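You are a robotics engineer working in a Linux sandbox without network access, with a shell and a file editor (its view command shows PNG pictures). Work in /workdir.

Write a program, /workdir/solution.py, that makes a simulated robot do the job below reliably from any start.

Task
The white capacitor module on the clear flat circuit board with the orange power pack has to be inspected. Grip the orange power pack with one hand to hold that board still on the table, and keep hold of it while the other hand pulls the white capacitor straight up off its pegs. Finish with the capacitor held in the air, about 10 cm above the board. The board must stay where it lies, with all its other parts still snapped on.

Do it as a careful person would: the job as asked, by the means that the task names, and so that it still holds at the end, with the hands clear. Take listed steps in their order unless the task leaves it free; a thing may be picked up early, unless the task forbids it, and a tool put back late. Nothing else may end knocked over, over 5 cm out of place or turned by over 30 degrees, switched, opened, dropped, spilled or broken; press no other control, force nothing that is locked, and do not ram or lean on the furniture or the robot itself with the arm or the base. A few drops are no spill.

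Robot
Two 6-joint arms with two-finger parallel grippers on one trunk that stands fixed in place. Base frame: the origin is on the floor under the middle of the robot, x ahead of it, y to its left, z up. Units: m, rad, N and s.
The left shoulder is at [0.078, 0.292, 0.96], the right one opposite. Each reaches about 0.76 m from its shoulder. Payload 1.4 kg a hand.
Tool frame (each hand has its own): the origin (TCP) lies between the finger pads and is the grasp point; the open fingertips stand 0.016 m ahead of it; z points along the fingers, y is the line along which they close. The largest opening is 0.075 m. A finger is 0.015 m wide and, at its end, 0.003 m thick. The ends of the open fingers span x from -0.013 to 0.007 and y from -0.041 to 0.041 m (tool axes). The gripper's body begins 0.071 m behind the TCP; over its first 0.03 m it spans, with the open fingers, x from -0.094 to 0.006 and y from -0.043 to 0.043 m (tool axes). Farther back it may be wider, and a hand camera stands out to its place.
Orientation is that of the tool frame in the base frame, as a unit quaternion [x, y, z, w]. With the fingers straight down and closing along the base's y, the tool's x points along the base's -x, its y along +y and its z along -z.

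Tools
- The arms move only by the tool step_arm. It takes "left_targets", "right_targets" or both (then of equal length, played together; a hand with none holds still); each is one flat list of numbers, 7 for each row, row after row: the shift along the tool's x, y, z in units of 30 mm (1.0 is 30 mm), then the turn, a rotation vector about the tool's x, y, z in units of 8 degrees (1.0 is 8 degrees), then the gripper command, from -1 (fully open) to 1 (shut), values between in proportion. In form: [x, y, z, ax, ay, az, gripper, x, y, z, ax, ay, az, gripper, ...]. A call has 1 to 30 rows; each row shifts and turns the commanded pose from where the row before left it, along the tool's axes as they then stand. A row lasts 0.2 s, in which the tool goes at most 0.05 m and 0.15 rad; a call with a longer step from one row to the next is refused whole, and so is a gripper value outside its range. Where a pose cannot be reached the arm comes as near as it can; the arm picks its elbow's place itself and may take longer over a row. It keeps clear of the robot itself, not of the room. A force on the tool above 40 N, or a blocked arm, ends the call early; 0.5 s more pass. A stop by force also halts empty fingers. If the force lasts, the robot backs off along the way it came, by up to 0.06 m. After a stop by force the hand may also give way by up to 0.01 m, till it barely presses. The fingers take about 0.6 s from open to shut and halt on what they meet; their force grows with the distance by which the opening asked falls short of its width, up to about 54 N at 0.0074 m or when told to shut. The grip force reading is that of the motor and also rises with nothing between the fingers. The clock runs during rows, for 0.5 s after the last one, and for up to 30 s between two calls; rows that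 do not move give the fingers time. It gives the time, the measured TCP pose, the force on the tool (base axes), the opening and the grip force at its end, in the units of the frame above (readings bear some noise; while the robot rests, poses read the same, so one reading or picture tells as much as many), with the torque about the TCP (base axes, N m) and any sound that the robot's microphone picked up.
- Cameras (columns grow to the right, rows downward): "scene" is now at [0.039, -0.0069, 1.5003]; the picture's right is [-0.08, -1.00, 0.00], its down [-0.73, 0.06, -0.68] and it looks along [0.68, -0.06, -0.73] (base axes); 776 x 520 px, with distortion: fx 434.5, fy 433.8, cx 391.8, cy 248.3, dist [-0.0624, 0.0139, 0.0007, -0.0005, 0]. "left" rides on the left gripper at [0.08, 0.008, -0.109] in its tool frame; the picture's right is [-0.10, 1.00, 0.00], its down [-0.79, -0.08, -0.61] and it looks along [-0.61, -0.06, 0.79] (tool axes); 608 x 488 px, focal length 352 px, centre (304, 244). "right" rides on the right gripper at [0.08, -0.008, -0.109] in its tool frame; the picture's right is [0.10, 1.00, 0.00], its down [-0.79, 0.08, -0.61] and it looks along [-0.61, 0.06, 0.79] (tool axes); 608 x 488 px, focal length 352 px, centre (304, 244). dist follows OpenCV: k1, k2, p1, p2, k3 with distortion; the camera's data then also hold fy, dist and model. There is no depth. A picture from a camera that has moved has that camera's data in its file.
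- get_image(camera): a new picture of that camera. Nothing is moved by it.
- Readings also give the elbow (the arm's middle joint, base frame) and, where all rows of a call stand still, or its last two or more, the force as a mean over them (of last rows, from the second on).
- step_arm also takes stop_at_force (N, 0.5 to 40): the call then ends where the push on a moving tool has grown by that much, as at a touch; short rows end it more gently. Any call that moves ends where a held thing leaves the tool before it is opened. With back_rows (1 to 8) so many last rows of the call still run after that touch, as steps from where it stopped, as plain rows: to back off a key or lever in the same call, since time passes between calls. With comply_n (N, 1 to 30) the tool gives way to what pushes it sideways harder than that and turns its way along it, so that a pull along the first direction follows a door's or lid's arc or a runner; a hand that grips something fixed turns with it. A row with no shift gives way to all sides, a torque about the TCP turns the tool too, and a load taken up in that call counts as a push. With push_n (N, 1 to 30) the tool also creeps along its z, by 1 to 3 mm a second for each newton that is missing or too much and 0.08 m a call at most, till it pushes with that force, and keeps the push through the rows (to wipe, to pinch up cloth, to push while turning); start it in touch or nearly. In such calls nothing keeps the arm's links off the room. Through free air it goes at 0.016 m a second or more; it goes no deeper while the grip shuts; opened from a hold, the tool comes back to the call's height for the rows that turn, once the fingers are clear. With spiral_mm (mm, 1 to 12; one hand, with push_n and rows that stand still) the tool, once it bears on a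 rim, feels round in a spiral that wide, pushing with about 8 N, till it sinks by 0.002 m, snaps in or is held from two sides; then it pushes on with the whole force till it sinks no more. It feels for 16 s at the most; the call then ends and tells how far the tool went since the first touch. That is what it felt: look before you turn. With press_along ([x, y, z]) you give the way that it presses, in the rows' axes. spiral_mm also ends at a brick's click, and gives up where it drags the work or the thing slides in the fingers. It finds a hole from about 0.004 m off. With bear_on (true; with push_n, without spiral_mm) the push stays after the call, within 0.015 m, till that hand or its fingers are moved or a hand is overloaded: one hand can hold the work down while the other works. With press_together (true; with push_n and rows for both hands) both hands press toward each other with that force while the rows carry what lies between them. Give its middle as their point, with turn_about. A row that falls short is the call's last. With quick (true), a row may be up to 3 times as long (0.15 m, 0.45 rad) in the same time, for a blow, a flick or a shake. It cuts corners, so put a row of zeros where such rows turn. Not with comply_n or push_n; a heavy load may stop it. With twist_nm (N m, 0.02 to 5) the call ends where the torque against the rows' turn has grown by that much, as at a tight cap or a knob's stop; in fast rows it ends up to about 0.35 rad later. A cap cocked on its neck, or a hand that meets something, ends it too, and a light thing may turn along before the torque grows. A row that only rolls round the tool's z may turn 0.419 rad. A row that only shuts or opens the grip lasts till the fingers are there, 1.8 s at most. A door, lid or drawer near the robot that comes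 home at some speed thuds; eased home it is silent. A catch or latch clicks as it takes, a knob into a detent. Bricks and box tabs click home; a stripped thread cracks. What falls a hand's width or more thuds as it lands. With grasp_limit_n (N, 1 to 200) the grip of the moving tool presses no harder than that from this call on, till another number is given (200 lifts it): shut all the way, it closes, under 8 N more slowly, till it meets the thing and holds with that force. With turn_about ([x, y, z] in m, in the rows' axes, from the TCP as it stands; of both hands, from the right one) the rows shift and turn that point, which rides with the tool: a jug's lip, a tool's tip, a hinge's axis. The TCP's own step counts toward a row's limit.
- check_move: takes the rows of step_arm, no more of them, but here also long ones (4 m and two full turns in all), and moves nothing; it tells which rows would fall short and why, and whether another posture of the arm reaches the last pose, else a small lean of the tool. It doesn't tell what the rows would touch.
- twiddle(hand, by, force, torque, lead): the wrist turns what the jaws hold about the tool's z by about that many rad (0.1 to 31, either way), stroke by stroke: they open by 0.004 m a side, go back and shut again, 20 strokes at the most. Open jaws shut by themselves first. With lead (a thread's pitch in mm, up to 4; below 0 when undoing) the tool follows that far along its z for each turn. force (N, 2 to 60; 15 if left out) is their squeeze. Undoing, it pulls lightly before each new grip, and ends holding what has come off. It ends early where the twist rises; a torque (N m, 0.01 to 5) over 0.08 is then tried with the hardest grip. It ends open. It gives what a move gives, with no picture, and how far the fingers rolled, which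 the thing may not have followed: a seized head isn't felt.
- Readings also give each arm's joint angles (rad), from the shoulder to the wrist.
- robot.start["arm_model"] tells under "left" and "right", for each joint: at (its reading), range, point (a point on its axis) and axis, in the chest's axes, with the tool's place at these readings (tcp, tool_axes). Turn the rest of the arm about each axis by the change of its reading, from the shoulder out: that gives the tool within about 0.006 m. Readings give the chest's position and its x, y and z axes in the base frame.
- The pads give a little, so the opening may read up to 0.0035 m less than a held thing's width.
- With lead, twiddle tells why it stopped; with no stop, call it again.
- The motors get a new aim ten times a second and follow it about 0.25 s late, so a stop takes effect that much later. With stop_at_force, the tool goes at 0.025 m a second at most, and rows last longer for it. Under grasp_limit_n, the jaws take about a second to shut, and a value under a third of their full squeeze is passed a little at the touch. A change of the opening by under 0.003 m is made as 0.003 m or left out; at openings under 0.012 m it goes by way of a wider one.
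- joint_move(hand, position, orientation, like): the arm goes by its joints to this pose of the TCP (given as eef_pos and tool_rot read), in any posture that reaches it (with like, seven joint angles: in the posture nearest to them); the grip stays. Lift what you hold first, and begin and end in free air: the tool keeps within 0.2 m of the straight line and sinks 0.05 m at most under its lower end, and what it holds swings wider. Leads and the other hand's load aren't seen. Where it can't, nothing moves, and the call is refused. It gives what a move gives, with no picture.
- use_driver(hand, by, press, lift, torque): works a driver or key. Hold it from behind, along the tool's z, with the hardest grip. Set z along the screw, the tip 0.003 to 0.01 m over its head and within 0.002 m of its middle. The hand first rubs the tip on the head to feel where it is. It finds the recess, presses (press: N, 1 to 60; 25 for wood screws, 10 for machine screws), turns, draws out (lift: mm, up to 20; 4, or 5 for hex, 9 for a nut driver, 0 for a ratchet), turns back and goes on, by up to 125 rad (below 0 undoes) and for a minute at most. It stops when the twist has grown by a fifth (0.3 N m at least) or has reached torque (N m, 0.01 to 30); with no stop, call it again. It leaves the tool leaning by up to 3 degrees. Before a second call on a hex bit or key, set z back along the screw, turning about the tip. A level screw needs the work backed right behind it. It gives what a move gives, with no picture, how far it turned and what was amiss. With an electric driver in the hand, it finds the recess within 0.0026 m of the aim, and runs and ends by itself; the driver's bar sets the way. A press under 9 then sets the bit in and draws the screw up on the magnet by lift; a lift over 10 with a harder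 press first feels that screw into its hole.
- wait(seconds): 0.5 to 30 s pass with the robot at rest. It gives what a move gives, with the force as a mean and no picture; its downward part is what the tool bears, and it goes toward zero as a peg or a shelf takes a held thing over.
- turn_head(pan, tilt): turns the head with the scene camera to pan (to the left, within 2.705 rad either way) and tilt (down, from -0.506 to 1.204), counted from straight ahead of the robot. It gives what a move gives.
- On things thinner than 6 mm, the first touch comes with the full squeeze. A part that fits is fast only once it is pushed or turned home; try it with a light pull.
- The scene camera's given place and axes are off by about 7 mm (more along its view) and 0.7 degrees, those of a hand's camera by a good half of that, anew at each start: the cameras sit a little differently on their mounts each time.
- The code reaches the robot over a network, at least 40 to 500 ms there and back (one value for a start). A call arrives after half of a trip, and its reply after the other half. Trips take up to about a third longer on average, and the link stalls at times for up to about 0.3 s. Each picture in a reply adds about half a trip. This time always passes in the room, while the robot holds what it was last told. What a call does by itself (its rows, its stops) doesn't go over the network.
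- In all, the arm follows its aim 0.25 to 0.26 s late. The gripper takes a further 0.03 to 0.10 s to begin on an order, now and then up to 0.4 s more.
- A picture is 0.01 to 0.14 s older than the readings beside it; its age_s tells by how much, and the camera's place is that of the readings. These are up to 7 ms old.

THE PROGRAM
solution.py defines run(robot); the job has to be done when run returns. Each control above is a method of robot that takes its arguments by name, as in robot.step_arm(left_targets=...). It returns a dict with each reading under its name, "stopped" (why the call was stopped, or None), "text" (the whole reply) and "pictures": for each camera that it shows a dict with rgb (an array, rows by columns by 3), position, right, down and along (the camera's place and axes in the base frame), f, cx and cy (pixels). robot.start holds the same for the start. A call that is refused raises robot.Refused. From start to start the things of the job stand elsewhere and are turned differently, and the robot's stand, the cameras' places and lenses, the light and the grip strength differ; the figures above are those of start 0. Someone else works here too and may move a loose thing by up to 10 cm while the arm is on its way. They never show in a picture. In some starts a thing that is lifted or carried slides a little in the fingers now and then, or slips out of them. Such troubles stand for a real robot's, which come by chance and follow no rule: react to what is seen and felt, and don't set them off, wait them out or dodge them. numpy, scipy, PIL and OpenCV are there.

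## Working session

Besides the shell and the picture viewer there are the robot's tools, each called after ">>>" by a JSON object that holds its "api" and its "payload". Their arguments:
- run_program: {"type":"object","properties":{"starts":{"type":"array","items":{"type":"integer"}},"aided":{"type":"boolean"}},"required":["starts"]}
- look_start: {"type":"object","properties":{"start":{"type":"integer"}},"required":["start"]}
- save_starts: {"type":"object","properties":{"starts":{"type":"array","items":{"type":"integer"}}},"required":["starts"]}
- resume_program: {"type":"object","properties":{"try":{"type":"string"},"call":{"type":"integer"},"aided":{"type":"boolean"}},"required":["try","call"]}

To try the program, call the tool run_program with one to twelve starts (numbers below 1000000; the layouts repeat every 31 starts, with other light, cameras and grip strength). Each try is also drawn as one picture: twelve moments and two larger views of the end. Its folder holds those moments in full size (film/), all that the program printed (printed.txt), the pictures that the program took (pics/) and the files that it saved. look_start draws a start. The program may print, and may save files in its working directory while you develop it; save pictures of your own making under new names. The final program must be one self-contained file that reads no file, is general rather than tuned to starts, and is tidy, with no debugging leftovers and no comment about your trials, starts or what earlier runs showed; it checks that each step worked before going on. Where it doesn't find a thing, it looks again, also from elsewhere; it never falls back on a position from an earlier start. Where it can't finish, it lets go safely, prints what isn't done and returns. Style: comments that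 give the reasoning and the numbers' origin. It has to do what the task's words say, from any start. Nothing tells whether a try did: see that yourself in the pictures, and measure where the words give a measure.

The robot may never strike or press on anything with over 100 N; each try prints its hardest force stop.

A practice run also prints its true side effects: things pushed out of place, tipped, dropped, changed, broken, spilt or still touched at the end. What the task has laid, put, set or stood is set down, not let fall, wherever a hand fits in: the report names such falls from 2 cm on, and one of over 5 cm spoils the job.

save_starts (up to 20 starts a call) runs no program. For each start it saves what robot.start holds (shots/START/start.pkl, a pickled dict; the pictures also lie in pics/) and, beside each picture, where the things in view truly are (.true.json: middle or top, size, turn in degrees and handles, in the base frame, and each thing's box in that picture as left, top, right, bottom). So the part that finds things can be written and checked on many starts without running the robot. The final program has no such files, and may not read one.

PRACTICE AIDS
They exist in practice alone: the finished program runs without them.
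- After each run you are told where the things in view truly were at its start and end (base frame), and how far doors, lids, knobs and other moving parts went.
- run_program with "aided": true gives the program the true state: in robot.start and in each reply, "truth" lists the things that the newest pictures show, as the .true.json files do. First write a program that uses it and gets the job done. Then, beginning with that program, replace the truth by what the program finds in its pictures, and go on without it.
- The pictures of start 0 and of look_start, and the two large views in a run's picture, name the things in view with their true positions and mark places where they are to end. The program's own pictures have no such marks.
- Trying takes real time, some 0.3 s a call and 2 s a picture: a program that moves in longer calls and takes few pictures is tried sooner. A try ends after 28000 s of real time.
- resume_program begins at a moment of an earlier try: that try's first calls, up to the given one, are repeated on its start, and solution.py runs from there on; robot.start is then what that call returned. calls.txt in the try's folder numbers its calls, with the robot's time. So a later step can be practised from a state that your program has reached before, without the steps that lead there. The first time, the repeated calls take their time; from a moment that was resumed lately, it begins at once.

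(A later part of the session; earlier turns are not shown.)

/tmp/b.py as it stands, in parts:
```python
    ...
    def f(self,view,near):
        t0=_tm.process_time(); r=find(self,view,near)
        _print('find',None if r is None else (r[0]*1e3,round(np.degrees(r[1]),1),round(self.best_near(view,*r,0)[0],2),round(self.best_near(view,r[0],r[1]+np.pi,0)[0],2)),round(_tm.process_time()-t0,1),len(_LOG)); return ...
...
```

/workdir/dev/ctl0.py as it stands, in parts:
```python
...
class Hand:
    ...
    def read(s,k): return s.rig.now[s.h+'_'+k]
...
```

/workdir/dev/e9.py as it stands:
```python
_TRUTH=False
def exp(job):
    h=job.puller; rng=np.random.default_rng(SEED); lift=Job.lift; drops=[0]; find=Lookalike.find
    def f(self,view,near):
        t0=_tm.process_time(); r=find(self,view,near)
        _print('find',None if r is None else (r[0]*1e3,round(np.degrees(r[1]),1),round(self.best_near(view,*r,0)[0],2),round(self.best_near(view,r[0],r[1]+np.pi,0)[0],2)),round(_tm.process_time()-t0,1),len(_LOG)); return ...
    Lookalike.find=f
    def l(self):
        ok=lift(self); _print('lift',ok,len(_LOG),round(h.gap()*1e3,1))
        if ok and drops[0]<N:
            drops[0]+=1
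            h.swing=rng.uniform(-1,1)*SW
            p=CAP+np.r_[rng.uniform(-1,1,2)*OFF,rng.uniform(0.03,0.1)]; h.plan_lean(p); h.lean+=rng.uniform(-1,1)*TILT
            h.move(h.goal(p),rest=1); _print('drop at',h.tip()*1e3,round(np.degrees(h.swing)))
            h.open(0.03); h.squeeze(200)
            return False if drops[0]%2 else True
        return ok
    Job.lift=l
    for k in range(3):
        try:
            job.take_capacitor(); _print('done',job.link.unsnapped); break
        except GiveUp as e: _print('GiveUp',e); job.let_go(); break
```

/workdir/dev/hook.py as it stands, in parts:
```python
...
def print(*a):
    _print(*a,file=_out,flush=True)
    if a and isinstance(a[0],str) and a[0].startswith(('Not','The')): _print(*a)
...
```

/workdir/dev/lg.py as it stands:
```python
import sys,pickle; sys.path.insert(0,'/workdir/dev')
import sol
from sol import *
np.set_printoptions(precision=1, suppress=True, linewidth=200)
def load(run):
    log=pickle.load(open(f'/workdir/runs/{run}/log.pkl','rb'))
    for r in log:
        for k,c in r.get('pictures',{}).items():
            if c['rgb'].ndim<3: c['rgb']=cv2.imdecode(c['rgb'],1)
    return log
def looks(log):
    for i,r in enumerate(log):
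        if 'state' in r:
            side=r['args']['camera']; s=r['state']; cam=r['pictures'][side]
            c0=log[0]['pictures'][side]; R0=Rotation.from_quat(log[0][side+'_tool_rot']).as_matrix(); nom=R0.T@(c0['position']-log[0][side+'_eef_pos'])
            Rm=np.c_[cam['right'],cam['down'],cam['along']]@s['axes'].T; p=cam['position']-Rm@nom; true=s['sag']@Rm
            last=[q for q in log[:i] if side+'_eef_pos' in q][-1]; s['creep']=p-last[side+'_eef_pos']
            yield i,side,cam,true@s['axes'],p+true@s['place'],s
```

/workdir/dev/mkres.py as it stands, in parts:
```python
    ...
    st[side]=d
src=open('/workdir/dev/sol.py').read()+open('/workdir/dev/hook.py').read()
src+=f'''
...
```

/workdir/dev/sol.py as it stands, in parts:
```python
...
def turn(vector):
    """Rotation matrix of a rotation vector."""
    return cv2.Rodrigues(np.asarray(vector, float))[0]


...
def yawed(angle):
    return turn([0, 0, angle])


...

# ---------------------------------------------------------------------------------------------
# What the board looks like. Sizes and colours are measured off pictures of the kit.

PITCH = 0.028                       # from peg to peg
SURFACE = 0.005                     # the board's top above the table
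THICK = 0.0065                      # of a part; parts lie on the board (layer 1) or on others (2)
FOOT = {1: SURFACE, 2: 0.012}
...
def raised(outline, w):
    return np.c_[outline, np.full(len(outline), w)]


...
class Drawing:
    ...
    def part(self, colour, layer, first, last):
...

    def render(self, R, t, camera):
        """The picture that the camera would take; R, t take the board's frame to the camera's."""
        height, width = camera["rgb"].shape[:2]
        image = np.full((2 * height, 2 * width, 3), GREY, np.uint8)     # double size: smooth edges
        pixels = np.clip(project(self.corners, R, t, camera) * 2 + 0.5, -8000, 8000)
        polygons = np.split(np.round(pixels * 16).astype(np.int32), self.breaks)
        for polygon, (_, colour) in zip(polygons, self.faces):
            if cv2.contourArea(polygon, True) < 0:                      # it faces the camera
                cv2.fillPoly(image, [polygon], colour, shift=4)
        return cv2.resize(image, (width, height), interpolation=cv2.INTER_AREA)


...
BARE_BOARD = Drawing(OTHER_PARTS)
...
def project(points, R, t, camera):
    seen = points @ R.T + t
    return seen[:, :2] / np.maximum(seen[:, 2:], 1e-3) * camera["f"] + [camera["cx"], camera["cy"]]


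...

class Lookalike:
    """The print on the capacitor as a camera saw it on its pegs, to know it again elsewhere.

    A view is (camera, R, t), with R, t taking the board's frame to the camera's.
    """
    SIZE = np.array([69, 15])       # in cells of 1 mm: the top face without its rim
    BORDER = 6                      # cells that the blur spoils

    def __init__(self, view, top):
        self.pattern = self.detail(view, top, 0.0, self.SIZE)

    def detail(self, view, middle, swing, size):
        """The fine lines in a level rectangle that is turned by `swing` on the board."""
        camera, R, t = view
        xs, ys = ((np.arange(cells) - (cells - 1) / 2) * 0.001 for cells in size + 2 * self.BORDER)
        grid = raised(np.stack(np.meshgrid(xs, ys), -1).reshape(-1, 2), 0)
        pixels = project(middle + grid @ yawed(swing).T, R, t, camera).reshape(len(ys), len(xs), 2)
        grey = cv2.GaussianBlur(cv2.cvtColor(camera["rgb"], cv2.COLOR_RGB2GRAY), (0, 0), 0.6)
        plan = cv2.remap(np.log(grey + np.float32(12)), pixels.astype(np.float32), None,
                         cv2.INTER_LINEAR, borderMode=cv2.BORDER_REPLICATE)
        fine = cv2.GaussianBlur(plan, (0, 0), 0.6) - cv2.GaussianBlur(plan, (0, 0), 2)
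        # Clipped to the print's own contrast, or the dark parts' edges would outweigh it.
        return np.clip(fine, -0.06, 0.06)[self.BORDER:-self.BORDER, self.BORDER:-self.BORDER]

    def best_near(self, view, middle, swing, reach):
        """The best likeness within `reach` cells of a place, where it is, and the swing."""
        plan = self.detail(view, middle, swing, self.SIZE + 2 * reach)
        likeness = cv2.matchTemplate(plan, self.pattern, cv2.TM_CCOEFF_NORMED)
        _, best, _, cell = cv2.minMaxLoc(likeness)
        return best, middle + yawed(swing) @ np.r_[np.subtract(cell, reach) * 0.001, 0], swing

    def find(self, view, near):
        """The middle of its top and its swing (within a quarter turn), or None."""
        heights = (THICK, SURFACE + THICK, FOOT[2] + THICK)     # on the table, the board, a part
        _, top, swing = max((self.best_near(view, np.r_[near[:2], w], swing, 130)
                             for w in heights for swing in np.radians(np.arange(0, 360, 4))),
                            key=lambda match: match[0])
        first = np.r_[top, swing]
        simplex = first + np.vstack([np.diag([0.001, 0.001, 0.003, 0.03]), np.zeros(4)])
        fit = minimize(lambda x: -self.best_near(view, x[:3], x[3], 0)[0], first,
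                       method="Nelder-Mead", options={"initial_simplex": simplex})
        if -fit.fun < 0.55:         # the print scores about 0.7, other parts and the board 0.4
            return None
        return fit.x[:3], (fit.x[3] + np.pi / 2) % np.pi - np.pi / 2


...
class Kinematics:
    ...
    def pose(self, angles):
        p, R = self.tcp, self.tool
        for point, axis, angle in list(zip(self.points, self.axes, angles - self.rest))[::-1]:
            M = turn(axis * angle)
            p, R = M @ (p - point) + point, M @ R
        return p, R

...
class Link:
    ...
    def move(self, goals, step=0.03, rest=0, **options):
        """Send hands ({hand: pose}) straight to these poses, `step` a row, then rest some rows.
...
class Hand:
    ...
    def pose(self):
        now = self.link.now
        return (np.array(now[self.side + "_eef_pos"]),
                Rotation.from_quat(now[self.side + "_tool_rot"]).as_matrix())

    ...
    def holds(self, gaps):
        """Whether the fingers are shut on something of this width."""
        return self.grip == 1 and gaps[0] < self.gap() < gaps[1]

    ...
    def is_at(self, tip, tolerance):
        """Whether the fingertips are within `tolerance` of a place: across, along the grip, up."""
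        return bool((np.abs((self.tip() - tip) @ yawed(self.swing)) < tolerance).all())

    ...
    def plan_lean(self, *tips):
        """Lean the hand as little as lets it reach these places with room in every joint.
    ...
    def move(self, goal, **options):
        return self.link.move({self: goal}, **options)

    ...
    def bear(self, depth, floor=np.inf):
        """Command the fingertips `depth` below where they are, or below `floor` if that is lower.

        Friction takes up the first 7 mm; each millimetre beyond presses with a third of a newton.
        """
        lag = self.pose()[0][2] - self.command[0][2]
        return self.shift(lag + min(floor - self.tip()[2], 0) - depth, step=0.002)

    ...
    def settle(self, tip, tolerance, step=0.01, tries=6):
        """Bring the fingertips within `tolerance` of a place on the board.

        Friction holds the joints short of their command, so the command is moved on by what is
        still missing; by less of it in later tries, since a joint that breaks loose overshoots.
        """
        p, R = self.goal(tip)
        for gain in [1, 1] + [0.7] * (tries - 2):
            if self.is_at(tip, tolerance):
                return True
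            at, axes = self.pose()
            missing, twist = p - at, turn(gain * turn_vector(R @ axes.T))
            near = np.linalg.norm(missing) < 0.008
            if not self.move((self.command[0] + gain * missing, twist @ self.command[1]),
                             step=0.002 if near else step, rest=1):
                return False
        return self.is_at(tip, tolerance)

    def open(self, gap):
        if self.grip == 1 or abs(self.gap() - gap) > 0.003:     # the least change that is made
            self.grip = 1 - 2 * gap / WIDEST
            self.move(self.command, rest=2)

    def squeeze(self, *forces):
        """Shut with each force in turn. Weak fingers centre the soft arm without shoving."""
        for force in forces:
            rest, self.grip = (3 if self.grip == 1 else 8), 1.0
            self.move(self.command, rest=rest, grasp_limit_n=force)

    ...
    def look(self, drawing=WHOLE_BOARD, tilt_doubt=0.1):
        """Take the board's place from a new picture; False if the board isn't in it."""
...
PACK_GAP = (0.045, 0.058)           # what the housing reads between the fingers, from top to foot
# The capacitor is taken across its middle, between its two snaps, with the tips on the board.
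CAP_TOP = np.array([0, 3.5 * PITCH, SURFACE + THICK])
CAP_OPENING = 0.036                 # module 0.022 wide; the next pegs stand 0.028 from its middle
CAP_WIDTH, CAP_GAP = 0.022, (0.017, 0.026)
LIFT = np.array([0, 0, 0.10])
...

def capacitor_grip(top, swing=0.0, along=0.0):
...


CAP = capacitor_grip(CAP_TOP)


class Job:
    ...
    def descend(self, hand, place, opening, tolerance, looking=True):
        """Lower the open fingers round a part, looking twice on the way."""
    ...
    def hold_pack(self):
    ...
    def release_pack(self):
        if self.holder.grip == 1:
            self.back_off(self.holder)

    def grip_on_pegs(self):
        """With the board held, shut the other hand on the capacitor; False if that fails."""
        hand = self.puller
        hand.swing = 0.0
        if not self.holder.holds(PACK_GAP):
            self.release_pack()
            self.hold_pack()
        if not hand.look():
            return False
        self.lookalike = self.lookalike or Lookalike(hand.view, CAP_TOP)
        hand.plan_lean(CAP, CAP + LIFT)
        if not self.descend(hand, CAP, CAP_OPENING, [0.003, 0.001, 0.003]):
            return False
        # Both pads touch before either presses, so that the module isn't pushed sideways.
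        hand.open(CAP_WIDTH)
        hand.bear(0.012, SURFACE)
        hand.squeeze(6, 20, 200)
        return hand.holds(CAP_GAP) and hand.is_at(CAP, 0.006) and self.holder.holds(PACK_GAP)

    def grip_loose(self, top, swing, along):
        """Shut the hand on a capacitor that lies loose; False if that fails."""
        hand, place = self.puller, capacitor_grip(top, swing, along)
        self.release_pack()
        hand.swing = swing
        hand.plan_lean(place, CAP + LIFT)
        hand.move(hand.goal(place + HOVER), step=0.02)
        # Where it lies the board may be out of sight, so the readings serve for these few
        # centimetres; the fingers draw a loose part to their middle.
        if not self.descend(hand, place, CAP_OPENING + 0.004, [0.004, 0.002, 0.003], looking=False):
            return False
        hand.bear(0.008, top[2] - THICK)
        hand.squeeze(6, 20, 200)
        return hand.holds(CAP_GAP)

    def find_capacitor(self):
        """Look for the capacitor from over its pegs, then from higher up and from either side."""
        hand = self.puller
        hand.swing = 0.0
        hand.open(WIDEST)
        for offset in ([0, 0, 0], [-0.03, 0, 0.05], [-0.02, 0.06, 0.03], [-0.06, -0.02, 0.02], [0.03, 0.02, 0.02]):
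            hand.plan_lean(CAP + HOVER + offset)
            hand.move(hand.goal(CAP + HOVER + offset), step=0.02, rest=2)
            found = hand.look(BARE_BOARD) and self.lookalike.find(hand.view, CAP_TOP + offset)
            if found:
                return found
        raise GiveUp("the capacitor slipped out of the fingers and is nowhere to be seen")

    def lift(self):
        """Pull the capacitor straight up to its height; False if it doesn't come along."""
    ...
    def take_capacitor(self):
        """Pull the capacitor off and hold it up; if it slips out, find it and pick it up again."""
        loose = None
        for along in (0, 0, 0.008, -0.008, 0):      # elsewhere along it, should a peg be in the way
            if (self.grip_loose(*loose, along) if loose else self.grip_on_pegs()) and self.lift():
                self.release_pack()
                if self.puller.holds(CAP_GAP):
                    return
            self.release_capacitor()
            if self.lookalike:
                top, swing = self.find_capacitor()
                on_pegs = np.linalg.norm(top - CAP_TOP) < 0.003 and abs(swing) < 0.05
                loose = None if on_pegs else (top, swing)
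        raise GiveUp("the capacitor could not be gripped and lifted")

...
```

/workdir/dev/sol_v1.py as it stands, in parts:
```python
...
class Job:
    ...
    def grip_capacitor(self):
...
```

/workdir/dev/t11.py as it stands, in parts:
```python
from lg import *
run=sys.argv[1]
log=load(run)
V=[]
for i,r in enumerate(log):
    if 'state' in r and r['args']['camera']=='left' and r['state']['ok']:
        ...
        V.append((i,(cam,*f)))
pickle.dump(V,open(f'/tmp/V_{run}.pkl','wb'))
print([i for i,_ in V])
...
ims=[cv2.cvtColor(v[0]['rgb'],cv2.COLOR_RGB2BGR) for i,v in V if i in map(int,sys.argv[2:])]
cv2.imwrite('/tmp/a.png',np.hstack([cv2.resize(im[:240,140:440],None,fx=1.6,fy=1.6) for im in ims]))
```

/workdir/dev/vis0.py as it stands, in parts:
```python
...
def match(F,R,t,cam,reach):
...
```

View /tmp/a.png

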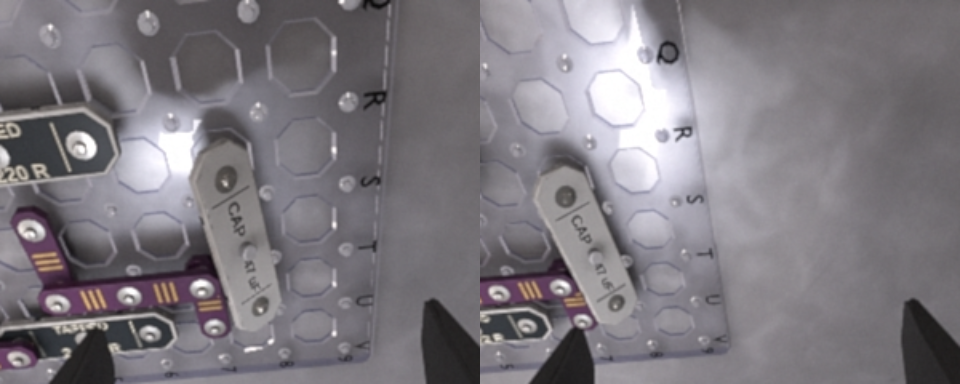

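```bash
cd /workdir && python3 - <<'E'
s=open('dev/sol.py').read()
a=s.index('class Lookalike:'); b=s.index('# ---------------------------------------------------------------------------------------------\n# The arms')
s=s[:a]+'''class Lookalike:
    """The print on the capacitor as a camera saw it on its pegs, to know it again elsewhere.

    A view is (camera, R, t), with R, t taking the board's frame to the camera's. A lie is the
    middle of the capacitor's top (u, v, w), its swing about w and its tilt about its own length.
    """
    SIZE = np.array([45, 15])       # in cells of 1 mm: up to the studs, whose shine comes and goes
    BORDER = 6                      # cells that the blur spoils

    def __init__(self, view, lie):
        self.pattern = self.detail(view, lie, self.SIZE)

    def detail(self, view, lie, size):
        """The fine lines in a rectangle that lies so."""
        camera, R, t = view
        xs, ys = ((np.arange(cells) - (cells - 1) / 2) * 0.001 for cells in size + 2 * self.BORDER)
        grid = raised(np.stack(np.meshgrid(xs, ys), -1).reshape(-1, 2), 0)
        grid = lie[:3] + grid @ (yawed(lie[3]) @ turn([lie[4], 0, 0])).T
        pixels = project(grid, R, t, camera).reshape(len(ys), len(xs), 2).astype(np.float32)
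        grey = cv2.GaussianBlur(cv2.cvtColor(camera["rgb"], cv2.COLOR_RGB2GRAY), (0, 0), 0.6)
        plan = cv2.remap(np.log(grey + np.float32(12)), pixels, None, cv2.INTER_LINEAR,
                         borderMode=cv2.BORDER_REPLICATE)
        fine = cv2.GaussianBlur(plan, (0, 0), 0.6) - cv2.GaussianBlur(plan, (0, 0), 2)
        # Clipped to the print's own contrast, or the dark parts' edges would outweigh it.
        return np.clip(fine, -0.06, 0.06)[self.BORDER:-self.BORDER, self.BORDER:-self.BORDER]

    def best_near(self, view, lie, reach):
        """The best likeness within `reach` cells of a lie, and the lie that has it."""
        plan = self.detail(view, lie, self.SIZE + 2 * reach)
        likeness = cv2.matchTemplate(plan, self.pattern, cv2.TM_CCOEFF_NORMED)
        _, best, _, cell = cv2.minMaxLoc(likeness)
        return best, lie + np.r_[yawed(lie[3]) @ np.r_[np.subtract(cell, reach) * 0.001, 0], 0, 0]

    def refine(self, view, lie):
        simplex = lie + np.vstack([np.diag([0.001, 0.001, 0.003, 0.05, 0.3]), np.zeros(5)])
        fit = minimize(lambda x: -self.best_near(view, x, 0)[0], lie, method="Nelder-Mead",
                       options={"initial_simplex": simplex, "maxfev": 400})
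        return -fit.fun, fit.x

    def find(self, view, near):
        """How the capacitor lies, if within 13 cm of a place; else None."""
        # The pattern is so small that one height serves from the table up to the top of a part.
        rough = [self.best_near(view, np.r_[near[:2], FOOT[2], swing, 0], 130)
                 for swing in np.radians(np.arange(0, 360, 4))]
        rough.sort(key=lambda match: -match[0])
        likeness, lie = max((self.refine(view, lie) for _, lie in rough[:5]), key=lambda fit: fit[0])
        return lie if likeness > 0.6 else None      # the print scores 0.7 or more, the rest 0.5


'''+s[b:]
open('dev/sol.py','w').write(s)
E
cat > dev/t12.py <<'E'
from lg import *
import time
for run in sys.argv[1:]:
    V=pickle.load(open(f'/tmp/V_{run}.pkl','rb'))
    lk=Lookalike(V[0][1],np.r_[CAP_TOP,0,0]); res=[]
    ref=lk.refine
    lk.refine=lambda v,l:(res.append(ref(v,l)),res[-1])[1]
    for i,v in V[1:]:
        res.clear(); t=time.time(); r=lk.find(v,CAP_TOP); s,x=max(res,key=lambda f:f[0])
        print(i,round(s,2),x[:3]*1e3,np.degrees(x[3:]),np.array([f[0]*100 for f in res]).round(),round(time.time()-t,1))
E
cd dev; python3 t12.py 034_start76 035_start76
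```

```text
3 0.95 [ 0.1 97.9 11.3] [ 0.2 -0.2] [95. 94. 95. 43. 95.] 1.4
6 0.93 [ 1.3 98.1 10.2] [360.1   0.2] [93. 93. 93. 43. 42.] 1.5
15 0.48 [ 80.1 -34.7  10.5] [345.2 -10.3] [48. 48. 44. 48. 42.] 1.5
18 0.48 [ 85.6 135.9  11.9] [87.3 -0.7] [48. 48. 48. 43. 40.] 1.3
19 0.48 [ 86.2 135.9  11.4] [87.3  0.5] [48. 48. 48. 42. 42.] 1.3
28 0.9 [17.1 86.2 11.1] [43.7 -0.7] [90. 90. 90. 43. 45.] 1.3
30 0.87 [16.9 86.6 11.4] [43.6 -2.8] [87. 87. 87. 46. 41.] 1.3
32 0.78 [16.6 86.8 11.7] [44.1  1.2] [78. 77. 78. 45. 74.] 1.3
34 0.87 [17.9 86.7 10.2] [43.9 -3.6] [86. 87. 86. 45. 45.] 1.4
36 0.87 [17.3 87.  10.7] [44.1 -0.2] [87. 87. 87. 46. 43.] 1.4
3 0.97 [-0.2 98.  11.5] [0.2 0.9] [97. 97. 97. 42. 41.] 1.3
6 0.93 [ 1.3 98.  10.2] [-0.1  0.6] [93. 93. 93. 43. 43.] 1.3
15 0.48 [ 78.7 -33.3  11.5] [346.5  -8.4] [48. 47. 48. 44. 42.] 1.3
18 0.45 [85.  44.6 11.6] [89.8 -3.9] [42. 42. 45. 45. 42.] 1.2
20 0.48 [ 86.2 135.5  11.5] [87.1 -1.6] [48. 48. 48. 42. 48.] 1.1
29 0.9 [14.6 88.1 15.4] [  5.4 -36. ] [90. 90. 49. 48. 43.] 1.4
31 0.89 [14.  88.1 16.4] [  5.1 -35.1] [89. 47. 89. 45. 47.] 1.4
33 0.88 [14.1 88.3 15.9] [  5.  -35.7] [88. 86. 48. 45. 43.] 1.4
35 0.87 [11. 88. 19.] [  5.2 -36.7] [87. 87. 44. 41. 39.] 1.5
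37 0.88 [14.5 88.2 15.7] [  5.2 -34.2] [88. 88. 46. 41. 46.] 1.5
```

```bash
cd /workdir && python3 - <<'E'
s=open('dev/sol.py').read()
def rep(a,b):
    global s
    assert s.count(a)==1,(s.count(a),a)
    s=s.replace(a,b)
rep("return lie if likeness > 0.6 else None      # the print scores 0.7 or more, the rest 0.5","return lie if likeness > 0.65 else None     # the print scores about 0.9, all else under 0.5")
rep('''            near = np.linalg.norm(missing) < 0.008
            if not self.move((self.command[0] + gain * missing, twist @ self.command[1]),
                             step=0.002 if near else step, rest=1):
                return False
''','''            near = np.linalg.norm(missing) < 0.008
            moved = self.move((self.command[0] + gain * missing, twist @ self.command[1]),
                              step=0.002 if near else step, rest=1)
            # Friction and sag account for a lag of about 0.01 m; twice that is an obstacle.
            if not moved or np.linalg.norm(self.command[0] - self.pose()[0]) > 0.022:
                return False
''')
rep('''CAP_TOP = np.array([0, 3.5 * PITCH, SURFACE + THICK])
''','''ON_PEGS = np.array([0, 3.5 * PITCH, SURFACE + THICK, 0, 0])         # its lie, as in Lookalike
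''')
rep('''def capacitor_grip(top, swing=0.0, along=0.0):
    """Where the tips close on a capacitor: their corner 4 mm short of its middle, 1.5 mm up."""
    return top + yawed(swing) @ [along - 0.004, 0, 0.0015 - THICK]


CAP = capacitor_grip(CAP_TOP)
''','''def capacitor_grip(lie):
    """Where the fingertips' corner goes to take a capacitor that lies so, and the hand's swing.

    That is 4 mm short of its middle, to centre the pads, and 1.5 mm above its lowest edge.
    """
    swing, tilt = (lie[3] + np.pi / 2) % np.pi - np.pi / 2, lie[4]
    middle = lie[:3] + yawed(lie[3]) @ turn([tilt, 0, 0]) @ [0, 0, -THICK / 2]
    down = (THICK * np.cos(tilt) + CAP_WIDTH * abs(np.sin(tilt))) / 2
    return middle + yawed(swing) @ [-0.004, 0, 0.0015 - down], swing


CAP, _ = capacitor_grip(ON_PEGS)
''')
rep("Lookalike(hand.view, CAP_TOP)","Lookalike(hand.view, ON_PEGS)")
rep('''    def grip_loose(self, top, swing, along):
        """Shut the hand on a capacitor that lies loose; False if that fails."""
        hand, place = self.puller, capacitor_grip(top, swing, along)
        self.release_pack()
        hand.swing = swing
''','''    def grip_loose(self, lie, along):
        """Shut the hand on a loose capacitor, `along` from its middle; False if that fails."""
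        hand = self.puller
        self.release_pack()
        place, hand.swing = capacitor_grip(lie)
        place = place + yawed(hand.swing) @ [along, 0, 0]
''')
rep("hand.bear(0.008, top[2] - THICK)","hand.bear(0.008, place[2])")
rep('''            found = hand.look(BARE_BOARD) and self.lookalike.find(hand.view, CAP_TOP + offset)
            if found:
                return found
''','''            lie = self.lookalike.find(hand.view, CAP + offset) if hand.look(BARE_BOARD) else None
            if lie is not None:
                return lie
''')
rep('''        loose = None
        for along in (0, 0, 0.008, -0.008, 0):      # elsewhere along it, should a peg be in the way
            if (self.grip_loose(*loose, along) if loose else self.grip_on_pegs()) and self.lift():
''','''        lie = ON_PEGS
        # A loose capacitor is tried at several places, as a peg or a part may be in a finger's way.
        for along in (0, 0, -0.01, 0.01, -0.018, 0):
            place, swing = capacitor_grip(lie)
            seated = np.linalg.norm(place - CAP) < 0.003 and abs(swing) < 0.05
            if (self.grip_on_pegs() if seated else self.grip_loose(lie, along)) and self.lift():
''')
rep('''                top, swing = self.find_capacitor()
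                on_pegs = np.linalg.norm(top - CAP_TOP) < 0.003 and abs(swing) < 0.05
                loose = None if on_pegs else (top, swing)
''','''                lie = self.find_capacitor()
''')
open('dev/sol.py','w').write(s)
s=open('dev/e9.py').read()
rep("(r[0]*1e3,round(np.degrees(r[1]),1),round(self.best_near(view,*r,0)[0],2),round(self.best_near(view,r[0],r[1]+np.pi,0)[0],2))","(r[:3]*1e3,np.degrees(r[3:]),round(self.best_near(view,r,0)[0],2))")
open('dev/e9.py','w').write(s)
E
python3 dev/mkres.py 031_start76 17 <(echo "SEED=1;N=3;SW=0.4;OFF=0.015;TILT=0"; cat dev/e9.py)
```

```text
(no output)
```

>>> {"api": "resume_program", "payload": {"try": "031_start76", "call": 17}}

```text
start 76: the program ran to its end; ended at 232 s after 124 calls; force stops 0; side effects: none; picture: runs/036_start76/film.png
truly, at the start (base frame, m): power pack middle [0.508, -0.116, 0.816], turned 20.0 degrees; capacitor module middle [0.506, 0.092, 0.81], turned 20.0 degrees; lead middle [0.488, -0.135, 0.843]; jack plug middle [0.491, -0.1, 0.835], turned 20.0 degrees; tapped resistor middle [0.509, 0.004, 0.81], turned 20.0 degrees; short link middle [0.524, -0.08, 0.81], turned 20.0 degrees; upper medium link middle [0.552, 0.049, 0.817], turned 20.0 degrees; main switch middle [0.554, -0.129, 0.824], slid to 0.0 (shut 0.0, open 0.006); short link middle [0.556, 0.08, 0.81], turned 20.0 degrees; short link middle [0.523, -0.036, 0.817], turned 20.0 degrees; lower medium link middle [0.528, -0.049, 0.81], turned 20.0 degrees; slide switch module middle [0.557, -0.128, 0.817], turned 20.0 degrees; short link middle [0.548, 0.018, 0.81], turned 20.0 degrees; circuit board middle [0.54, 0.0, 0.804], turned 20.0 degrees; tapped resistor middle [0.588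, 0.032, 0.81], turned 20.0 degrees; short link middle [0.595, -0.069, 0.817], turned 20.0 degrees
truly, at the end (base frame, m): power pack middle [0.51, -0.116, 0.816], turned 20.0 degrees; capacitor module middle [0.53, 0.092, 0.81], turned 19.0 degrees; lead middle [0.489, -0.135, 0.843]; jack plug middle [0.492, -0.1, 0.835], turned 20.0 degrees; main switch middle [0.555, -0.129, 0.824], slid to 0.0 (shut 0.0, open 0.006); short link middle [0.526, -0.08, 0.81], turned 20.0 degrees; upper medium link middle [0.553, 0.049, 0.817], turned 20.0 degrees; slide switch module middle [0.558, -0.128, 0.817], turned 20.0 degrees; short link middle [0.556, 0.08, 0.81], turned 20.0 degrees; tapped resistor middle [0.51, 0.003, 0.81], turned 20.0 degrees; lower medium link middle [0.529, -0.049, 0.81], turned 20.0 degrees; short link middle [0.524, -0.036, 0.817], turned 20.0 degrees; short link middle [0.549, 0.018, 0.81], turned 20.0 degrees; circuit board middle [0.541, 0.0, 0.804], turned 20.0 degrees; tapped resistor middle [0.589, 0.032, 0.81], turned 20.0 degrees; short link middle [0.596, -0.069, 0.817], turned 20.0 degrees
truly, parts that move: main switch slides from 0 (shut) to 6 (open) mm: 0 at the start, 0 to 0 on the way, 0 at the end
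lift True 21 21.1
drop at [ 10.3  86.2 107.7] 1
find (array([13.2, 87.6, 10.4]), array([0.6, 8.4]), 0.94) 1.4 30
find (array([14.3, 87.7,  8.8]), array([0.1, 9.5]), 0.93) 1.2 47
lift False 59 21.1
find (array([14.6, 87.7,  9.1]), array([0.1, 9.5]), 0.93) 1.5 73
find (array([14.9, 87.6,  8.6]), array([0. , 7.3]), 0.94) 1.7 85
lift True 102 21.1
drop at [ 3.6 93.4 78.4] -4
find (array([21.8, 90.4, 11.1]), array([-1.3,  0.8]), 0.93) 1.4 111
find (array([22.3, 90.4, 10.4]), array([358.9,   1.7]), 0.94) 1.6 123
GiveUp the capacitor could not be gripped and lifted
```

```bash
cd /workdir && sed -E 's/ rot \[[^]]*\]//; s/ cal \[[^]]*\]//; s/ o \[.*//; s/ +/ /g' runs/036_start76/trace.txt | grep -v lean | awk '$1>=29 && $1<=72 || $1>=110 || /!!/' | grep -v " R " | cut -c1-110
```

```text
 !! 13 ['heard: pop']
 !! 22 ['heard: thud']
 29 L look True [(29, 0.94)] tip [-22.5 94.6 85.5]
35 L tip [-6.1 87.4 90.8] lag [ 0. -0.6 2. ] F [-6.8 2.4 -1.6] gap 74.7 0.1 t 79.6
36 L tip [ 9.8 85. 61.9] lag [ 1.4 -2.5 6.9] F [-1.3 1.1 1.5] gap 74.7 0.0 t 81.4
37 L tip [10. 85.3 60.2] lag [ 1.4 -2.2 5.2] F [ 0.6 -0.3 0.3] gap 40.0 0.1 t 82.9
38 L tip [ 8.3 87.6 33.9] lag [ 0.6 -2.9 7.1] F [-0.3 -1.1 2.4] gap 40.0 0.1 t 85.0
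39 L tip [10.3 87.4 14.5] lag [ 1.8 -3.1 17.8] F [ 1.7 -1.9 6.2] gap 39.6 0.0 t 87.5
40 L tip [10.6 87.1 13.5] lag [ 3.2 -3.4 27.5] F [ 2.1 -2.7 9.5] gap 39.6 0.1 t 88.9
41 L tip [11.1 83.5 31.1] lag [-1.8 0.1 -9.9] F [ 1.8 -0.6 -2.3] gap 40.0 0.0 t 92.4
42 L tip [11. 85.1 58.9] lag [ -2.3 1.6 -12.1] F [-0.8 0.7 -3.5] gap 40.0 0.1 t 94.5
43 L tip [-2.2 85.4 97.6] lag [ 1.7 0.8 -2.4] F [-6. 3.9 -2.7] gap 40.0 0.0 t 96.0
44 L tip [-2.6 85.6 98. ] lag [ 1.2 0.9 -2. ] F [-2.9 2.2 -1.9] gap 74.7 0.1 t 97.5
45 L tip [-20.5 95.6 83.5] lag [-0.5 -3. -8. ] F [ 6.3 -3.6 1.3] gap 74.7 0.1 t 98.9
 46 L look True [(27, 0.93)] tip [-20.9 95.7 83.4]
47 L tip [-13.7 88.8 79.2] lag [ 1.1 0.8 -7.9] F [ 8.4 -3.8 1.3] gap 74.7 0.2 t 101.3
48 L tip [ 0.4 84.6 62. ] lag [ 0.9 -3.2 7. ] F [-0.8 -0.7 0.8] gap 74.7 0.2 t 103.1
49 L tip [ 0.5 84.7 60.4] lag [ 1. -3.1 5.4] F [-0.2 0.1 1.3] gap 40.0 0.1 t 104.6
50 L tip [-0.9 88.6 32. ] lag [-0.1 -3.1 5.3] F [-4.7 2.5 0.5] gap 40.0 0.1 t 106.7
51 L tip [ 1.4 87. 5. ] lag [ 1.2 -3.8 8.2] F [-1.7 0.3 2.5] gap 40.0 0.0 t 109.1
52 L tip [ 1.6 87. 4.9] lag [ 1.4 -3.7 10.8] F [ 2.2 -2.4 3.7] gap 40.0 0.1 t 110.2
53 L tip [ 2.9 87.6 5.1] lag [ 2.4 -2.8 11. ] F [-2.6 0.1 3.4] gap 21.8 6.2 t 113.9
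54 L tip [ 2.9 87.7 5.1] lag [ 2.4 -2.7 11. ] F [-1.7 -0.2 3.6] gap 21.5 19.2 t 115.5
55 L tip [ 2.9 87.6 5.2] lag [ 2.4 -2.8 11.1] F [-0.8 -0.5 4.2] gap 21.1 50.2 t 116.9
56 L tip [ 1.6 86.1 7.9] lag [-3.2 0.9 -8.4] F [ 0.7 -1. -2.1] gap 21.1 49.4 t 118.8
57 L tip [ 0.1 88. 19.6] lag [ -5. 2.2 -16.7] F [ 0.4 -0.2 -4.2] gap 21.1 50.0 t 120.9
 58 L look True [(14, 0.74)] tip [ 3.2 88.4 12. ]
59 L tip [ 4.7 86.9 28.3] lag [ -3.4 2.2 -13.5] F [-0.5 1.4 -3.3] gap 21.1 50.5 t 122.6
60 L tip [ 4.2 86.3 30.7] lag [-1.9 1.5 -8. ] F [ 0.5 0.6 -1.4] gap 21.1 50.0 t 123.8
61 L tip [ 3.5 86.6 29.6] lag [-1.5 1. -5.2] F [ 3.5 -1.4 -0.2] gap 21.1 50.2 t 125.3
62 L tip [ 2.8 87.7 26.8] lag [-2. 1.2 -5. ] F [ 2.9 -0.9 -0.1] gap 21.1 50.4 t 126.6
63 L tip [ 3.9 87.1 12.8] lag [-1. 1. 2.7] F [-0.1 -0.2 0.6] gap 21.1 49.8 t 129.1
64 L tip [ 3.2 87. 2.9] lag [-0.7 0.4 0.5] F [-2. 1. -0.2] gap 21.1 49.9 t 130.7
65 L tip [ 3.6 86.8 2.8] lag [-0.2 0.4 2.9] F [-2. 1.5 0.8] gap 21.1 49.9 t 131.8
66 L tip [ 3.5 86.1 2.9] lag [-0.2 -0.3 3. ] F [-0.9 1.3 1. ] gap 29.2 0.1 t 133.3
67 L tip [ 4.2 84.9 5.5] lag [ 1.2 -0.6 -0.4] F [ 7.4 -3.5 0.4] gap 29.2 0.2 t 134.4
68 L tip [ 2.6 88.1 25.7] lag [ -1.1 1.8 -10.3] F [-2.7 1.4 -4.6] gap 29.2 0.1 t 136.5
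69 L tip [-12.4 89. 92.5] lag [ 0. 0.8 -7.5] F [ 9.6 -5.8 1.8] gap 29.2 0.0 t 138.6
70 L tip [-11.9 88.7 92.7] lag [ 0.5 0.7 -7.4] F [ 5.1 -3.2 1.2] gap 75.1 0.0 t 140.3
71 L tip [-20. 94.1 88.8] lag [ 0.3 -4.1 -2.7] F [ 2.2 -2.5 -0.3] gap 75.1 0.0 t 141.6
 72 L look True [(28, 0.9)] tip [-21.9 93.6 96.5]
 110 L look True [(28, 0.97)] tip [-21.3 97.7 85.3]
111 L tip [-1.4 89.6 93.6] lag [-3.7 -2.1 2.7] F [-7.2 4.5 -1.8] gap 75.1 0.1 t 208.4
112 L tip [15.1 87. 62.4] lag [-1.7 -4.1 7.4] F [-0.1 0. 1.4] gap 75.1 0.0 t 210.3
113 L tip [15.1 86.9 59.8] lag [-1.6 -4.2 4.8] F [ 0.8 -0.5 2.1] gap 40.0 0.1 t 211.8
114 L tip [19.6 90.6 33.3] lag [ 0.1 -3.7 6.2] F [-1.7 0.5 0.9] gap 40.0 0.0 t 213.8
115 L tip [18.7 90.5 17.1] lag [ 0.8 -3.5 17.4] F [ 4.1 -2.1 7. ] gap 40.0 0.1 t 216.1
116 L tip [18.8 90.5 16.1] lag [ 1.7 -3.2 27.6] F [ 3.6 -1.5 9.8] gap 40.0 0.1 t 217.6
117 L tip [18.1 88. 33.8] lag [-1.7 0.6 -9.9] F [ 4.1 -1.1 -1.6] gap 40.0 0.0 t 221.0
118 L tip [16.7 87.8 63.2] lag [ -2.9 0. -10.5] F [-5.7 2.5 -3.3] gap 40.0 0.1 t 223.1
119 L tip [ 0.1 88.9 90.9] lag [-1.7 0.4 -9.1] F [ 1.7 -0.3 -1.3] gap 40.0 0.0 t 224.6
120 L tip [ 0.6 88.3 91.6] lag [-1.1 0.1 -8.4] F [ 6.9 -3.8 1.3] gap 75.1 0.1 t 226.1
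121 L tip [-20. 98.9 84.9] lag [-1.1 0.3 -6.6] F [ 6.6 -3.6 -0.1] gap 75.1 0.0 t 227.6
 122 L look True [(25, 0.93)] tip [-19.6 99.4 84.7]
123 L tip [-35.3 100.1 93.2] lag [-0.7 0.3 -6.8] F [-3.4 1.9 -1.7] gap 75.1 0.1 t 230.4
```

```bash
cd /workdir && python3 - <<'E'
s=open('dev/sol.py').read()
def rep(a,b):
    global s
    assert s.count(a)==1,(s.count(a),a)
    s=s.replace(a,b)
rep('''    def render(self, R, t, camera):''','''    def room(self, point):
        """How far a place on the board is from the nearest part; below 0 on one."""
        return min(-cv2.pointPolygonTest(np.float32(corners[:, :2]), tuple(point[:2]), True)
                   for corners, _ in self.faces)

    def render(self, R, t, camera):''')
rep('''CAP, _ = capacitor_grip(ON_PEGS)
''','''def roomy_places(place, swing):
    """Places along a loose capacitor; first the ones near `place` with no part under a finger."""
    fingers = [(x, y, 0) for x in (0, 0.007, 0.014) for y in (-0.02, -0.014, 0.014, 0.02)]

    def room(along):
        points = place + np.add(fingers, [along, 0, 0]) @ yawed(swing).T
        return min(0.004, *map(BARE_BOARD.room, points))        # the steering's error and to spare

    alongs = sorted((0, -0.007, 0.007, -0.014, 0.014, -0.021, 0.021), key=room, reverse=True)
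    return [place + yawed(swing) @ [along, 0, 0] for along in alongs]


CAP, _ = capacitor_grip(ON_PEGS)
''')
a=s.index("    def grip_on_pegs(self):"); b=s.index("    def find_capacitor(self):")
s=s[:a]+'''    def grip_capacitor(self, lie, choice):
        """With the board held, shut the other hand on the capacitor; False if that fails."""
        hand = self.puller
        place, swing = capacitor_grip(lie)
        if place[1] < 0.04:                     # it has fallen so near that the hands would meet
            self.release_pack()
        elif not self.holder.holds(PACK_GAP):
            self.release_pack()
            self.hold_pack()
        seated = np.linalg.norm(place - CAP) < 0.003 and abs(swing) < 0.05
        if seated:
            place = CAP
            if not hand.look():
                return False
            self.lookalike = self.lookalike or Lookalike(hand.view, ON_PEGS)
        else:
            place, hand.swing = roomy_places(place, swing)[choice], swing
        hand.plan_lean(place, place + LIFT)
        # From over a loose capacitor the board may be out of sight. The readings serve for those
        # few centimetres, since the fingers draw a loose part to their middle.
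        if not self.descend(hand, place, CAP_OPENING, [0.003, 0.001 if seated else 0.002, 0.003], seated):
            return False
        if seated:
            hand.open(CAP_WIDTH)                # both pads touch before either presses
        hand.bear(0.0135, place[2])             # the tips go down to what it lies on
        hand.squeeze(6, 20, 200)
        return (hand.holds(CAP_GAP) and hand.is_at(place, 0.008)
                and (self.holder.holds(PACK_GAP) or not seated))

'''+s[b:]
a=s.index("        # A loose capacitor is tried at several"); b=s.index("                self.release_pack()\n                if self.puller.holds")
s=s[:a]+'''        for choice in (0, 0, 1, 2, 0, 1, 2, 3):
            if self.grip_capacitor(lie, choice) and self.lift():
'''+s[b:]
open('dev/sol.py','w').write(s)
E
python3 dev/mkres.py 031_start76 17 <(echo "SEED=2;N=3;SW=0.1;OFF=0.004;TILT=0"; cat dev/e9.py)
```

```text
(no output)
```

>>> {"api": "resume_program", "payload": {"try": "031_start76", "call": 17}}

```text
start 76: the program ran to its end; ended at 218 s after 119 calls; force stops 0; side effects: none; picture: runs/037_start76/film.png
truly, at the start (base frame, m): power pack middle [0.508, -0.116, 0.816], turned 20.0 degrees; capacitor module middle [0.506, 0.092, 0.81], turned 20.0 degrees; lead middle [0.488, -0.135, 0.843]; jack plug middle [0.491, -0.1, 0.835], turned 20.0 degrees; tapped resistor middle [0.509, 0.004, 0.81], turned 20.0 degrees; short link middle [0.524, -0.08, 0.81], turned 20.0 degrees; upper medium link middle [0.552, 0.049, 0.817], turned 20.0 degrees; main switch middle [0.554, -0.129, 0.824], slid to 0.0 (shut 0.0, open 0.006); short link middle [0.556, 0.08, 0.81], turned 20.0 degrees; short link middle [0.523, -0.036, 0.817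], turned 20.0 degrees; lower medium link middle [0.528, -0.049, 0.81], turned 20.0 degrees; slide switch module middle [0.557, -0.128, 0.817], turned 20.0 degrees; short link middle [0.548, 0.018, 0.81], turned 20.0 degrees; circuit board middle [0.54, 0.0, 0.804], turned 20.0 degrees; tapped resistor middle [0.588, 0.032, 0.81], turned 20.0 degrees; short link middle [0.595, -0.069, 0.817], turned 20.0 degrees
truly, at the end (base frame, m): power pack middle [0.51, -0.116, 0.816], turned 20.0 degrees; capacitor module middle [0.515, 0.088, 0.91], turned 18.0 degrees; lead middle [0.49, -0.134, 0.843]; jack plug middle [0.493, -0.099, 0.835], turned 20.0 degrees; main switch middle [0.556, -0.128, 0.824], slid to 0.0 (shut 0.0, open 0.006); short link middle [0.527, -0.079, 0.81], turned 20.0 degrees; slide switch module middle [0.559, -0.127, 0.817], turned 20.0 degrees; upper medium link middle [0.555, 0.05, 0.817], turned 20.0 degrees; short link middle [0.558, 0.081, 0.81], turned 20.0 degrees; lower medium link middle [0.53, -0.048, 0.81], turned 20.0 degrees; short link middle [0.526, -0.035, 0.817], turned 20.0 degrees; tapped resistor middle [0.511, 0.004, 0.81], turned 20.0 degrees; short link middle [0.551, 0.018, 0.81], turned 20.0 degrees; circuit board middle [0.543, 0.001, 0.804], turned 20.0 degrees; short link middle [0.597, -0.069, 0.817], turned 20.0 degrees; tapped resistor middle [0.59, 0.033, 0.81], turned 20.0 degrees
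truly, parts that move: main switch slides from 0 (shut) to 6 (open) mm: 0 at the start, 0 to 0 on the way, 0 at the end
lift True 20 21.1
drop at [-5.2 97.  50.3] -3
find (array([-4.9, 97.3, 10.6]), array([347.6,   0.5]), 0.95) 1.2 29
lift True 45 21.1
drop at [-7.7 94.7 58.2] 3
find (array([-4.1, 93.8, 10. ]), array([1.3, 0.8]), 0.96) 1.6 59
lift True 87 21.5
drop at [-7.  95.7 84.5] 1
find (array([ 4.9, 94.1, 11.1]), array([358.5,   0.5]), 0.95) 1.4 96
lift True 115 21.1
done 1
```

```bash
cd /workdir && python3 dev/mkres.py 031_start82 20 <(echo "SEED=5;N=3;SW=0.7;OFF=0.025;TILT=0"; sed 's/p=CAP+np.r_/p=CAP+[-0.02,0.035,0]+np.r_/' dev/e9.py)
```

```text
(no output)
```

>>> {"api": "resume_program", "payload": {"try": "031_start82", "call": 20}}

```text
start 82: the program ran to its end; ended at 282 s after 135 calls; force stops 0; side effects: none; picture: runs/038_start82/film.png
truly, at the start (base frame, m): power pack middle [0.558, -0.016, 0.816], turned 20.0 degrees; capacitor module middle [0.556, 0.192, 0.81], turned 20.0 degrees; tapped resistor middle [0.559, 0.104, 0.81], turned 20.0 degrees; jack plug middle [0.541, 0.0, 0.835], turned 20.0 degrees; short link middle [0.573, 0.064, 0.817], turned 20.0 degrees; upper medium link middle [0.602, 0.149, 0.817], turned 20.0 degrees; lead middle [0.538, -0.035, 0.843]; short link middle [0.606, 0.18, 0.81], turned 20.0 degrees; short link middle [0.598, 0.118, 0.81], turned 20.0 degrees; circuit board middle [0.59, 0.1, 0.804], turned 20.0 degrees; lower medium link middle [0.578, 0.051, 0.81], turned 20.0 degrees; short link middle [0.574, 0.02, 0.81], turned 20.0 degrees; tapped resistor middle [0.638, 0.132, 0.81], turned 20.0 degrees; short link middle [0.652, 0.093, 0.817], turned 20.0 degrees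; main switch middle [0.604, -0.029, 0.824], slid to 0.0 (shut 0.0, open 0.006); slide switch module middle [0.607, -0.028, 0.817], turned 20.0 degrees
truly, at the end (base frame, m): power pack middle [0.564, -0.014, 0.816], turned 20.0 degrees; capacitor module middle [0.521, 0.201, 0.913], turned 40.0 degrees; lead middle [0.543, -0.033, 0.843]; jack plug middle [0.546, 0.003, 0.835], turned 20.0 degrees; main switch middle [0.609, -0.026, 0.824], slid to 0.0 (shut 0.0, open 0.006); short link middle [0.58, 0.022, 0.81], turned 20.0 degrees; slide switch module middle [0.612, -0.025, 0.817], turned 20.0 degrees; lower medium link middle [0.583, 0.054, 0.81], turned 20.0 degrees; short link middle [0.579, 0.067, 0.817], turned 20.0 degrees; upper medium link middle [0.607, 0.152, 0.817], turned 20.0 degrees; short link middle [0.611, 0.183, 0.81], turned 20.0 degrees; tapped resistor middle [0.564, 0.106, 0.81], turned 20.0 degrees; short link middle [0.65, 0.033, 0.817], turned 20.0 degrees; tapped resistor middle [0.646, 0.046, 0.81], turned 20.0 degrees; short link middle [0.604, 0.12, 0.81], turned 20.0 degrees; fuse module middle [0.665, -0.006, 0.81], turned 20.0 degrees
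truly, parts that move: main switch slides from 0 (shut) to 6 (open) mm: 0 at the start, 0 to 0 on the way, 0 at the end
lift True 19 21.2
drop at [ -7.2 131.4  62.1] 24
find None 1.9 28
find None 1.6 30
find (array([ -1.3, 131.1,   1.5]), array([40.8, -6.8]), 0.88) 2.0 32
find (array([ 39.6, 215. ,  11.3]), array([42.8,  0.2]), 0.85) 2.1 44
lift True 64 21.2
drop at [-28.7 108.1  41.8] -9
find (array([-20.4, 107. ,  13.8]), array([351.6,  -5. ]), 0.92) 1.9 78
lift True 104 21.2
drop at [-33.2 125.8  99.4] 12
find None 1.4 113
find None 1.4 115
find (array([-38.8, 120.5,  13.9]), array([20.5, -9.7]), 0.9) 1.6 117
lift True 131 21.2
done 1
```

```bash
cd /workdir && sed -E 's/ rot \[[^]]*\]//; s/ cal \[[^]]*\]//; s/ o \[.*//; s/ +/ /g' runs/038_start82/trace.txt | grep -v lean | awk '$1>=31 && $1<=56 || /!!/' | grep -v " R " | cut -c1-110; cd dev;  sed -i 's/im\[:240,140:440\],None,fx=1.6,fy=1.6/im[:300,180:520],None,fx=0.9,fy=0.9/' t11.py; python3 t11.py 038_start82 27 29 31 43 112
```

```text
 !! 13 ['heard: pop']
 31 L look True [(18, 0.9)] tip [-38.5 156.9 119.2]
32 L tip [ -4.1 128.2 59.7] lag [-0. 0. 4.8] F [-5.5 3.1 -0.3] gap 75.0 0.1 t 88.3
33 L tip [ -4.3 127.8 59.8] lag [-0.1 -0.5 4.9] F [-4.5 2.1 -0.1] gap 36.0 0.0 t 90.0
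34 L tip [ -2.5 126.7 33.4] lag [ 1.7 -1.3 6.2] F [ 1. -0.5 1.9] gap 36.0 0.0 t 92.1
35 L tip [ -2.7 128.6 1.4] lag [ 2.7 -0.6 12.3] F [-0.1 -0.7 4.3] gap 36.0 0.3 t 95.0
36 L tip [ -2.4 129.6 1.1] lag [ 3.7 1. 18.2] F [ 1.7 -1.1 5.6] gap 36.1 0.1 t 96.8
37 L tip [ -2.5 129.3 1. ] lag [ 4.3 1.8 22. ] F [-0.8 -0.4 6. ] gap 36.1 0.3 t 98.2
38 L tip [ -1.2 130.8 13.6] lag [-3.7 -0.3 -9.5] F [-5.4 3.2 -1.8] gap 36.0 0.0 t 101.4
39 L tip [ -0.8 130.6 41.8] lag [ -3.2 -0.4 -11.3] F [ 0.3 0.6 -2.3] gap 36.0 0.0 t 103.5
40 L tip [-16.4 134.7 91.6] lag [-1.8 3.3 -8.4] F [ 6.9 -2.3 0. ] gap 36.0 0.1 t 105.6
41 L tip [-16.3 135. 92.8] lag [-1.8 3.7 -7.2] F [ 0.8 -0.3 0.3] gap 75.0 0.0 t 107.9
42 L tip [-21. 96.1 94.6] lag [-1.3 -2.6 3.1] F [-4.2 0.9 -1.1] gap 75.0 0.1 t 110.5
 43 L look True [(30, 0.94)] tip [-21.8 95.5 93.9]
44 L tip [ 32.3 205.6 62.2] lag [ 1.1 -1.4 7.2] F [-1.3 0.1 0.9] gap 75.0 0.0 t 117.2
45 L tip [ 30.8 206.6 60. ] lag [-0.5 -1. 5. ] F [-3.6 0.6 0.5] gap 36.0 0.0 t 118.7
46 L tip [ 31.3 207.8 32.1] lag [-0.6 -0.9 5.1] F [-2.9 1. 0.4] gap 36.0 0.0 t 121.0
47 L tip [ 35.1 206. 8.8] lag [ 3.2 -1.1 7.6] F [ 0.4 -0.3 1.8] gap 36.0 0.0 t 123.3
48 L tip [ 32. 208.1 3.2] lag [ 3.4 -0.4 4.5] F [ 0.7 -2.2 1.1] gap 36.0 0.1 t 124.8
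49 L tip [ 31. 208.5 2.3] lag [2.5 0. 1.4] F [ 2.3 -0.4 0.5] gap 36.0 0.1 t 126.1
50 L tip [ 30. 208.1 2.4] lag [ 1.3 -0.2 -1.3] F [ 2. 0. -0.3] gap 36.0 0.1 t 127.5
51 L tip [ 28.7 209.7 2.4] lag [-1.5 0.8 -4. ] F [ 1.6 -0.7 -1.7] gap 36.0 0.0 t 128.7
52 L tip [ 30.5 208.6 4.8] lag [-1.7 1.2 -4.3] F [-0.2 0. -1.3] gap 36.0 0.2 t 130.1
53 L tip [ 35.3 206.5 0.4] lag [3.1 0.9 9.1] F [ 0.6 -0.8 2.5] gap 36.0 0.1 t 132.6
54 L tip [ 34.1 206.8 0.2] lag [2. 0.7 8.9] F [ 1.4 -0.4 2.4] gap 22.0 4.8 t 135.9
55 L tip [ 34. 206.9 0.1] lag [1.9 0.8 8.8] F [-2.6 1.2 2.8] gap 21.6 16.5 t 137.4
56 L tip [ 34. 207. 0.1] lag [1.8 0.8 8.8] F [-1.6 0.4 3.2] gap 21.2 53.5 t 138.9
 !! 62 ['left hand out of reach, approached as far as the arm can: row 8 (row 8: joint 4 at its end (1 is at t
 !! 105 ['heard: thud']
 !! 131 ['stopped in row 7 (right hand): the held thing left the tool; the commanded pose is now the measured 
[1, 3, 6, 15, 17, 18, 27, 29, 31, 43, 77, 80, 100, 102, 103, 112, 114, 116, 127, 129, 130]Traceback (most recent call last):
  File "/workdir/dev/t11.py", line 12, in <module>
    lk=Lookalike(V[0][1],CAP_TOP)
                         ^^^^^^^
NameError: name 'CAP_TOP' is not defined. Did you mean: 'CAP_GAP'?
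```

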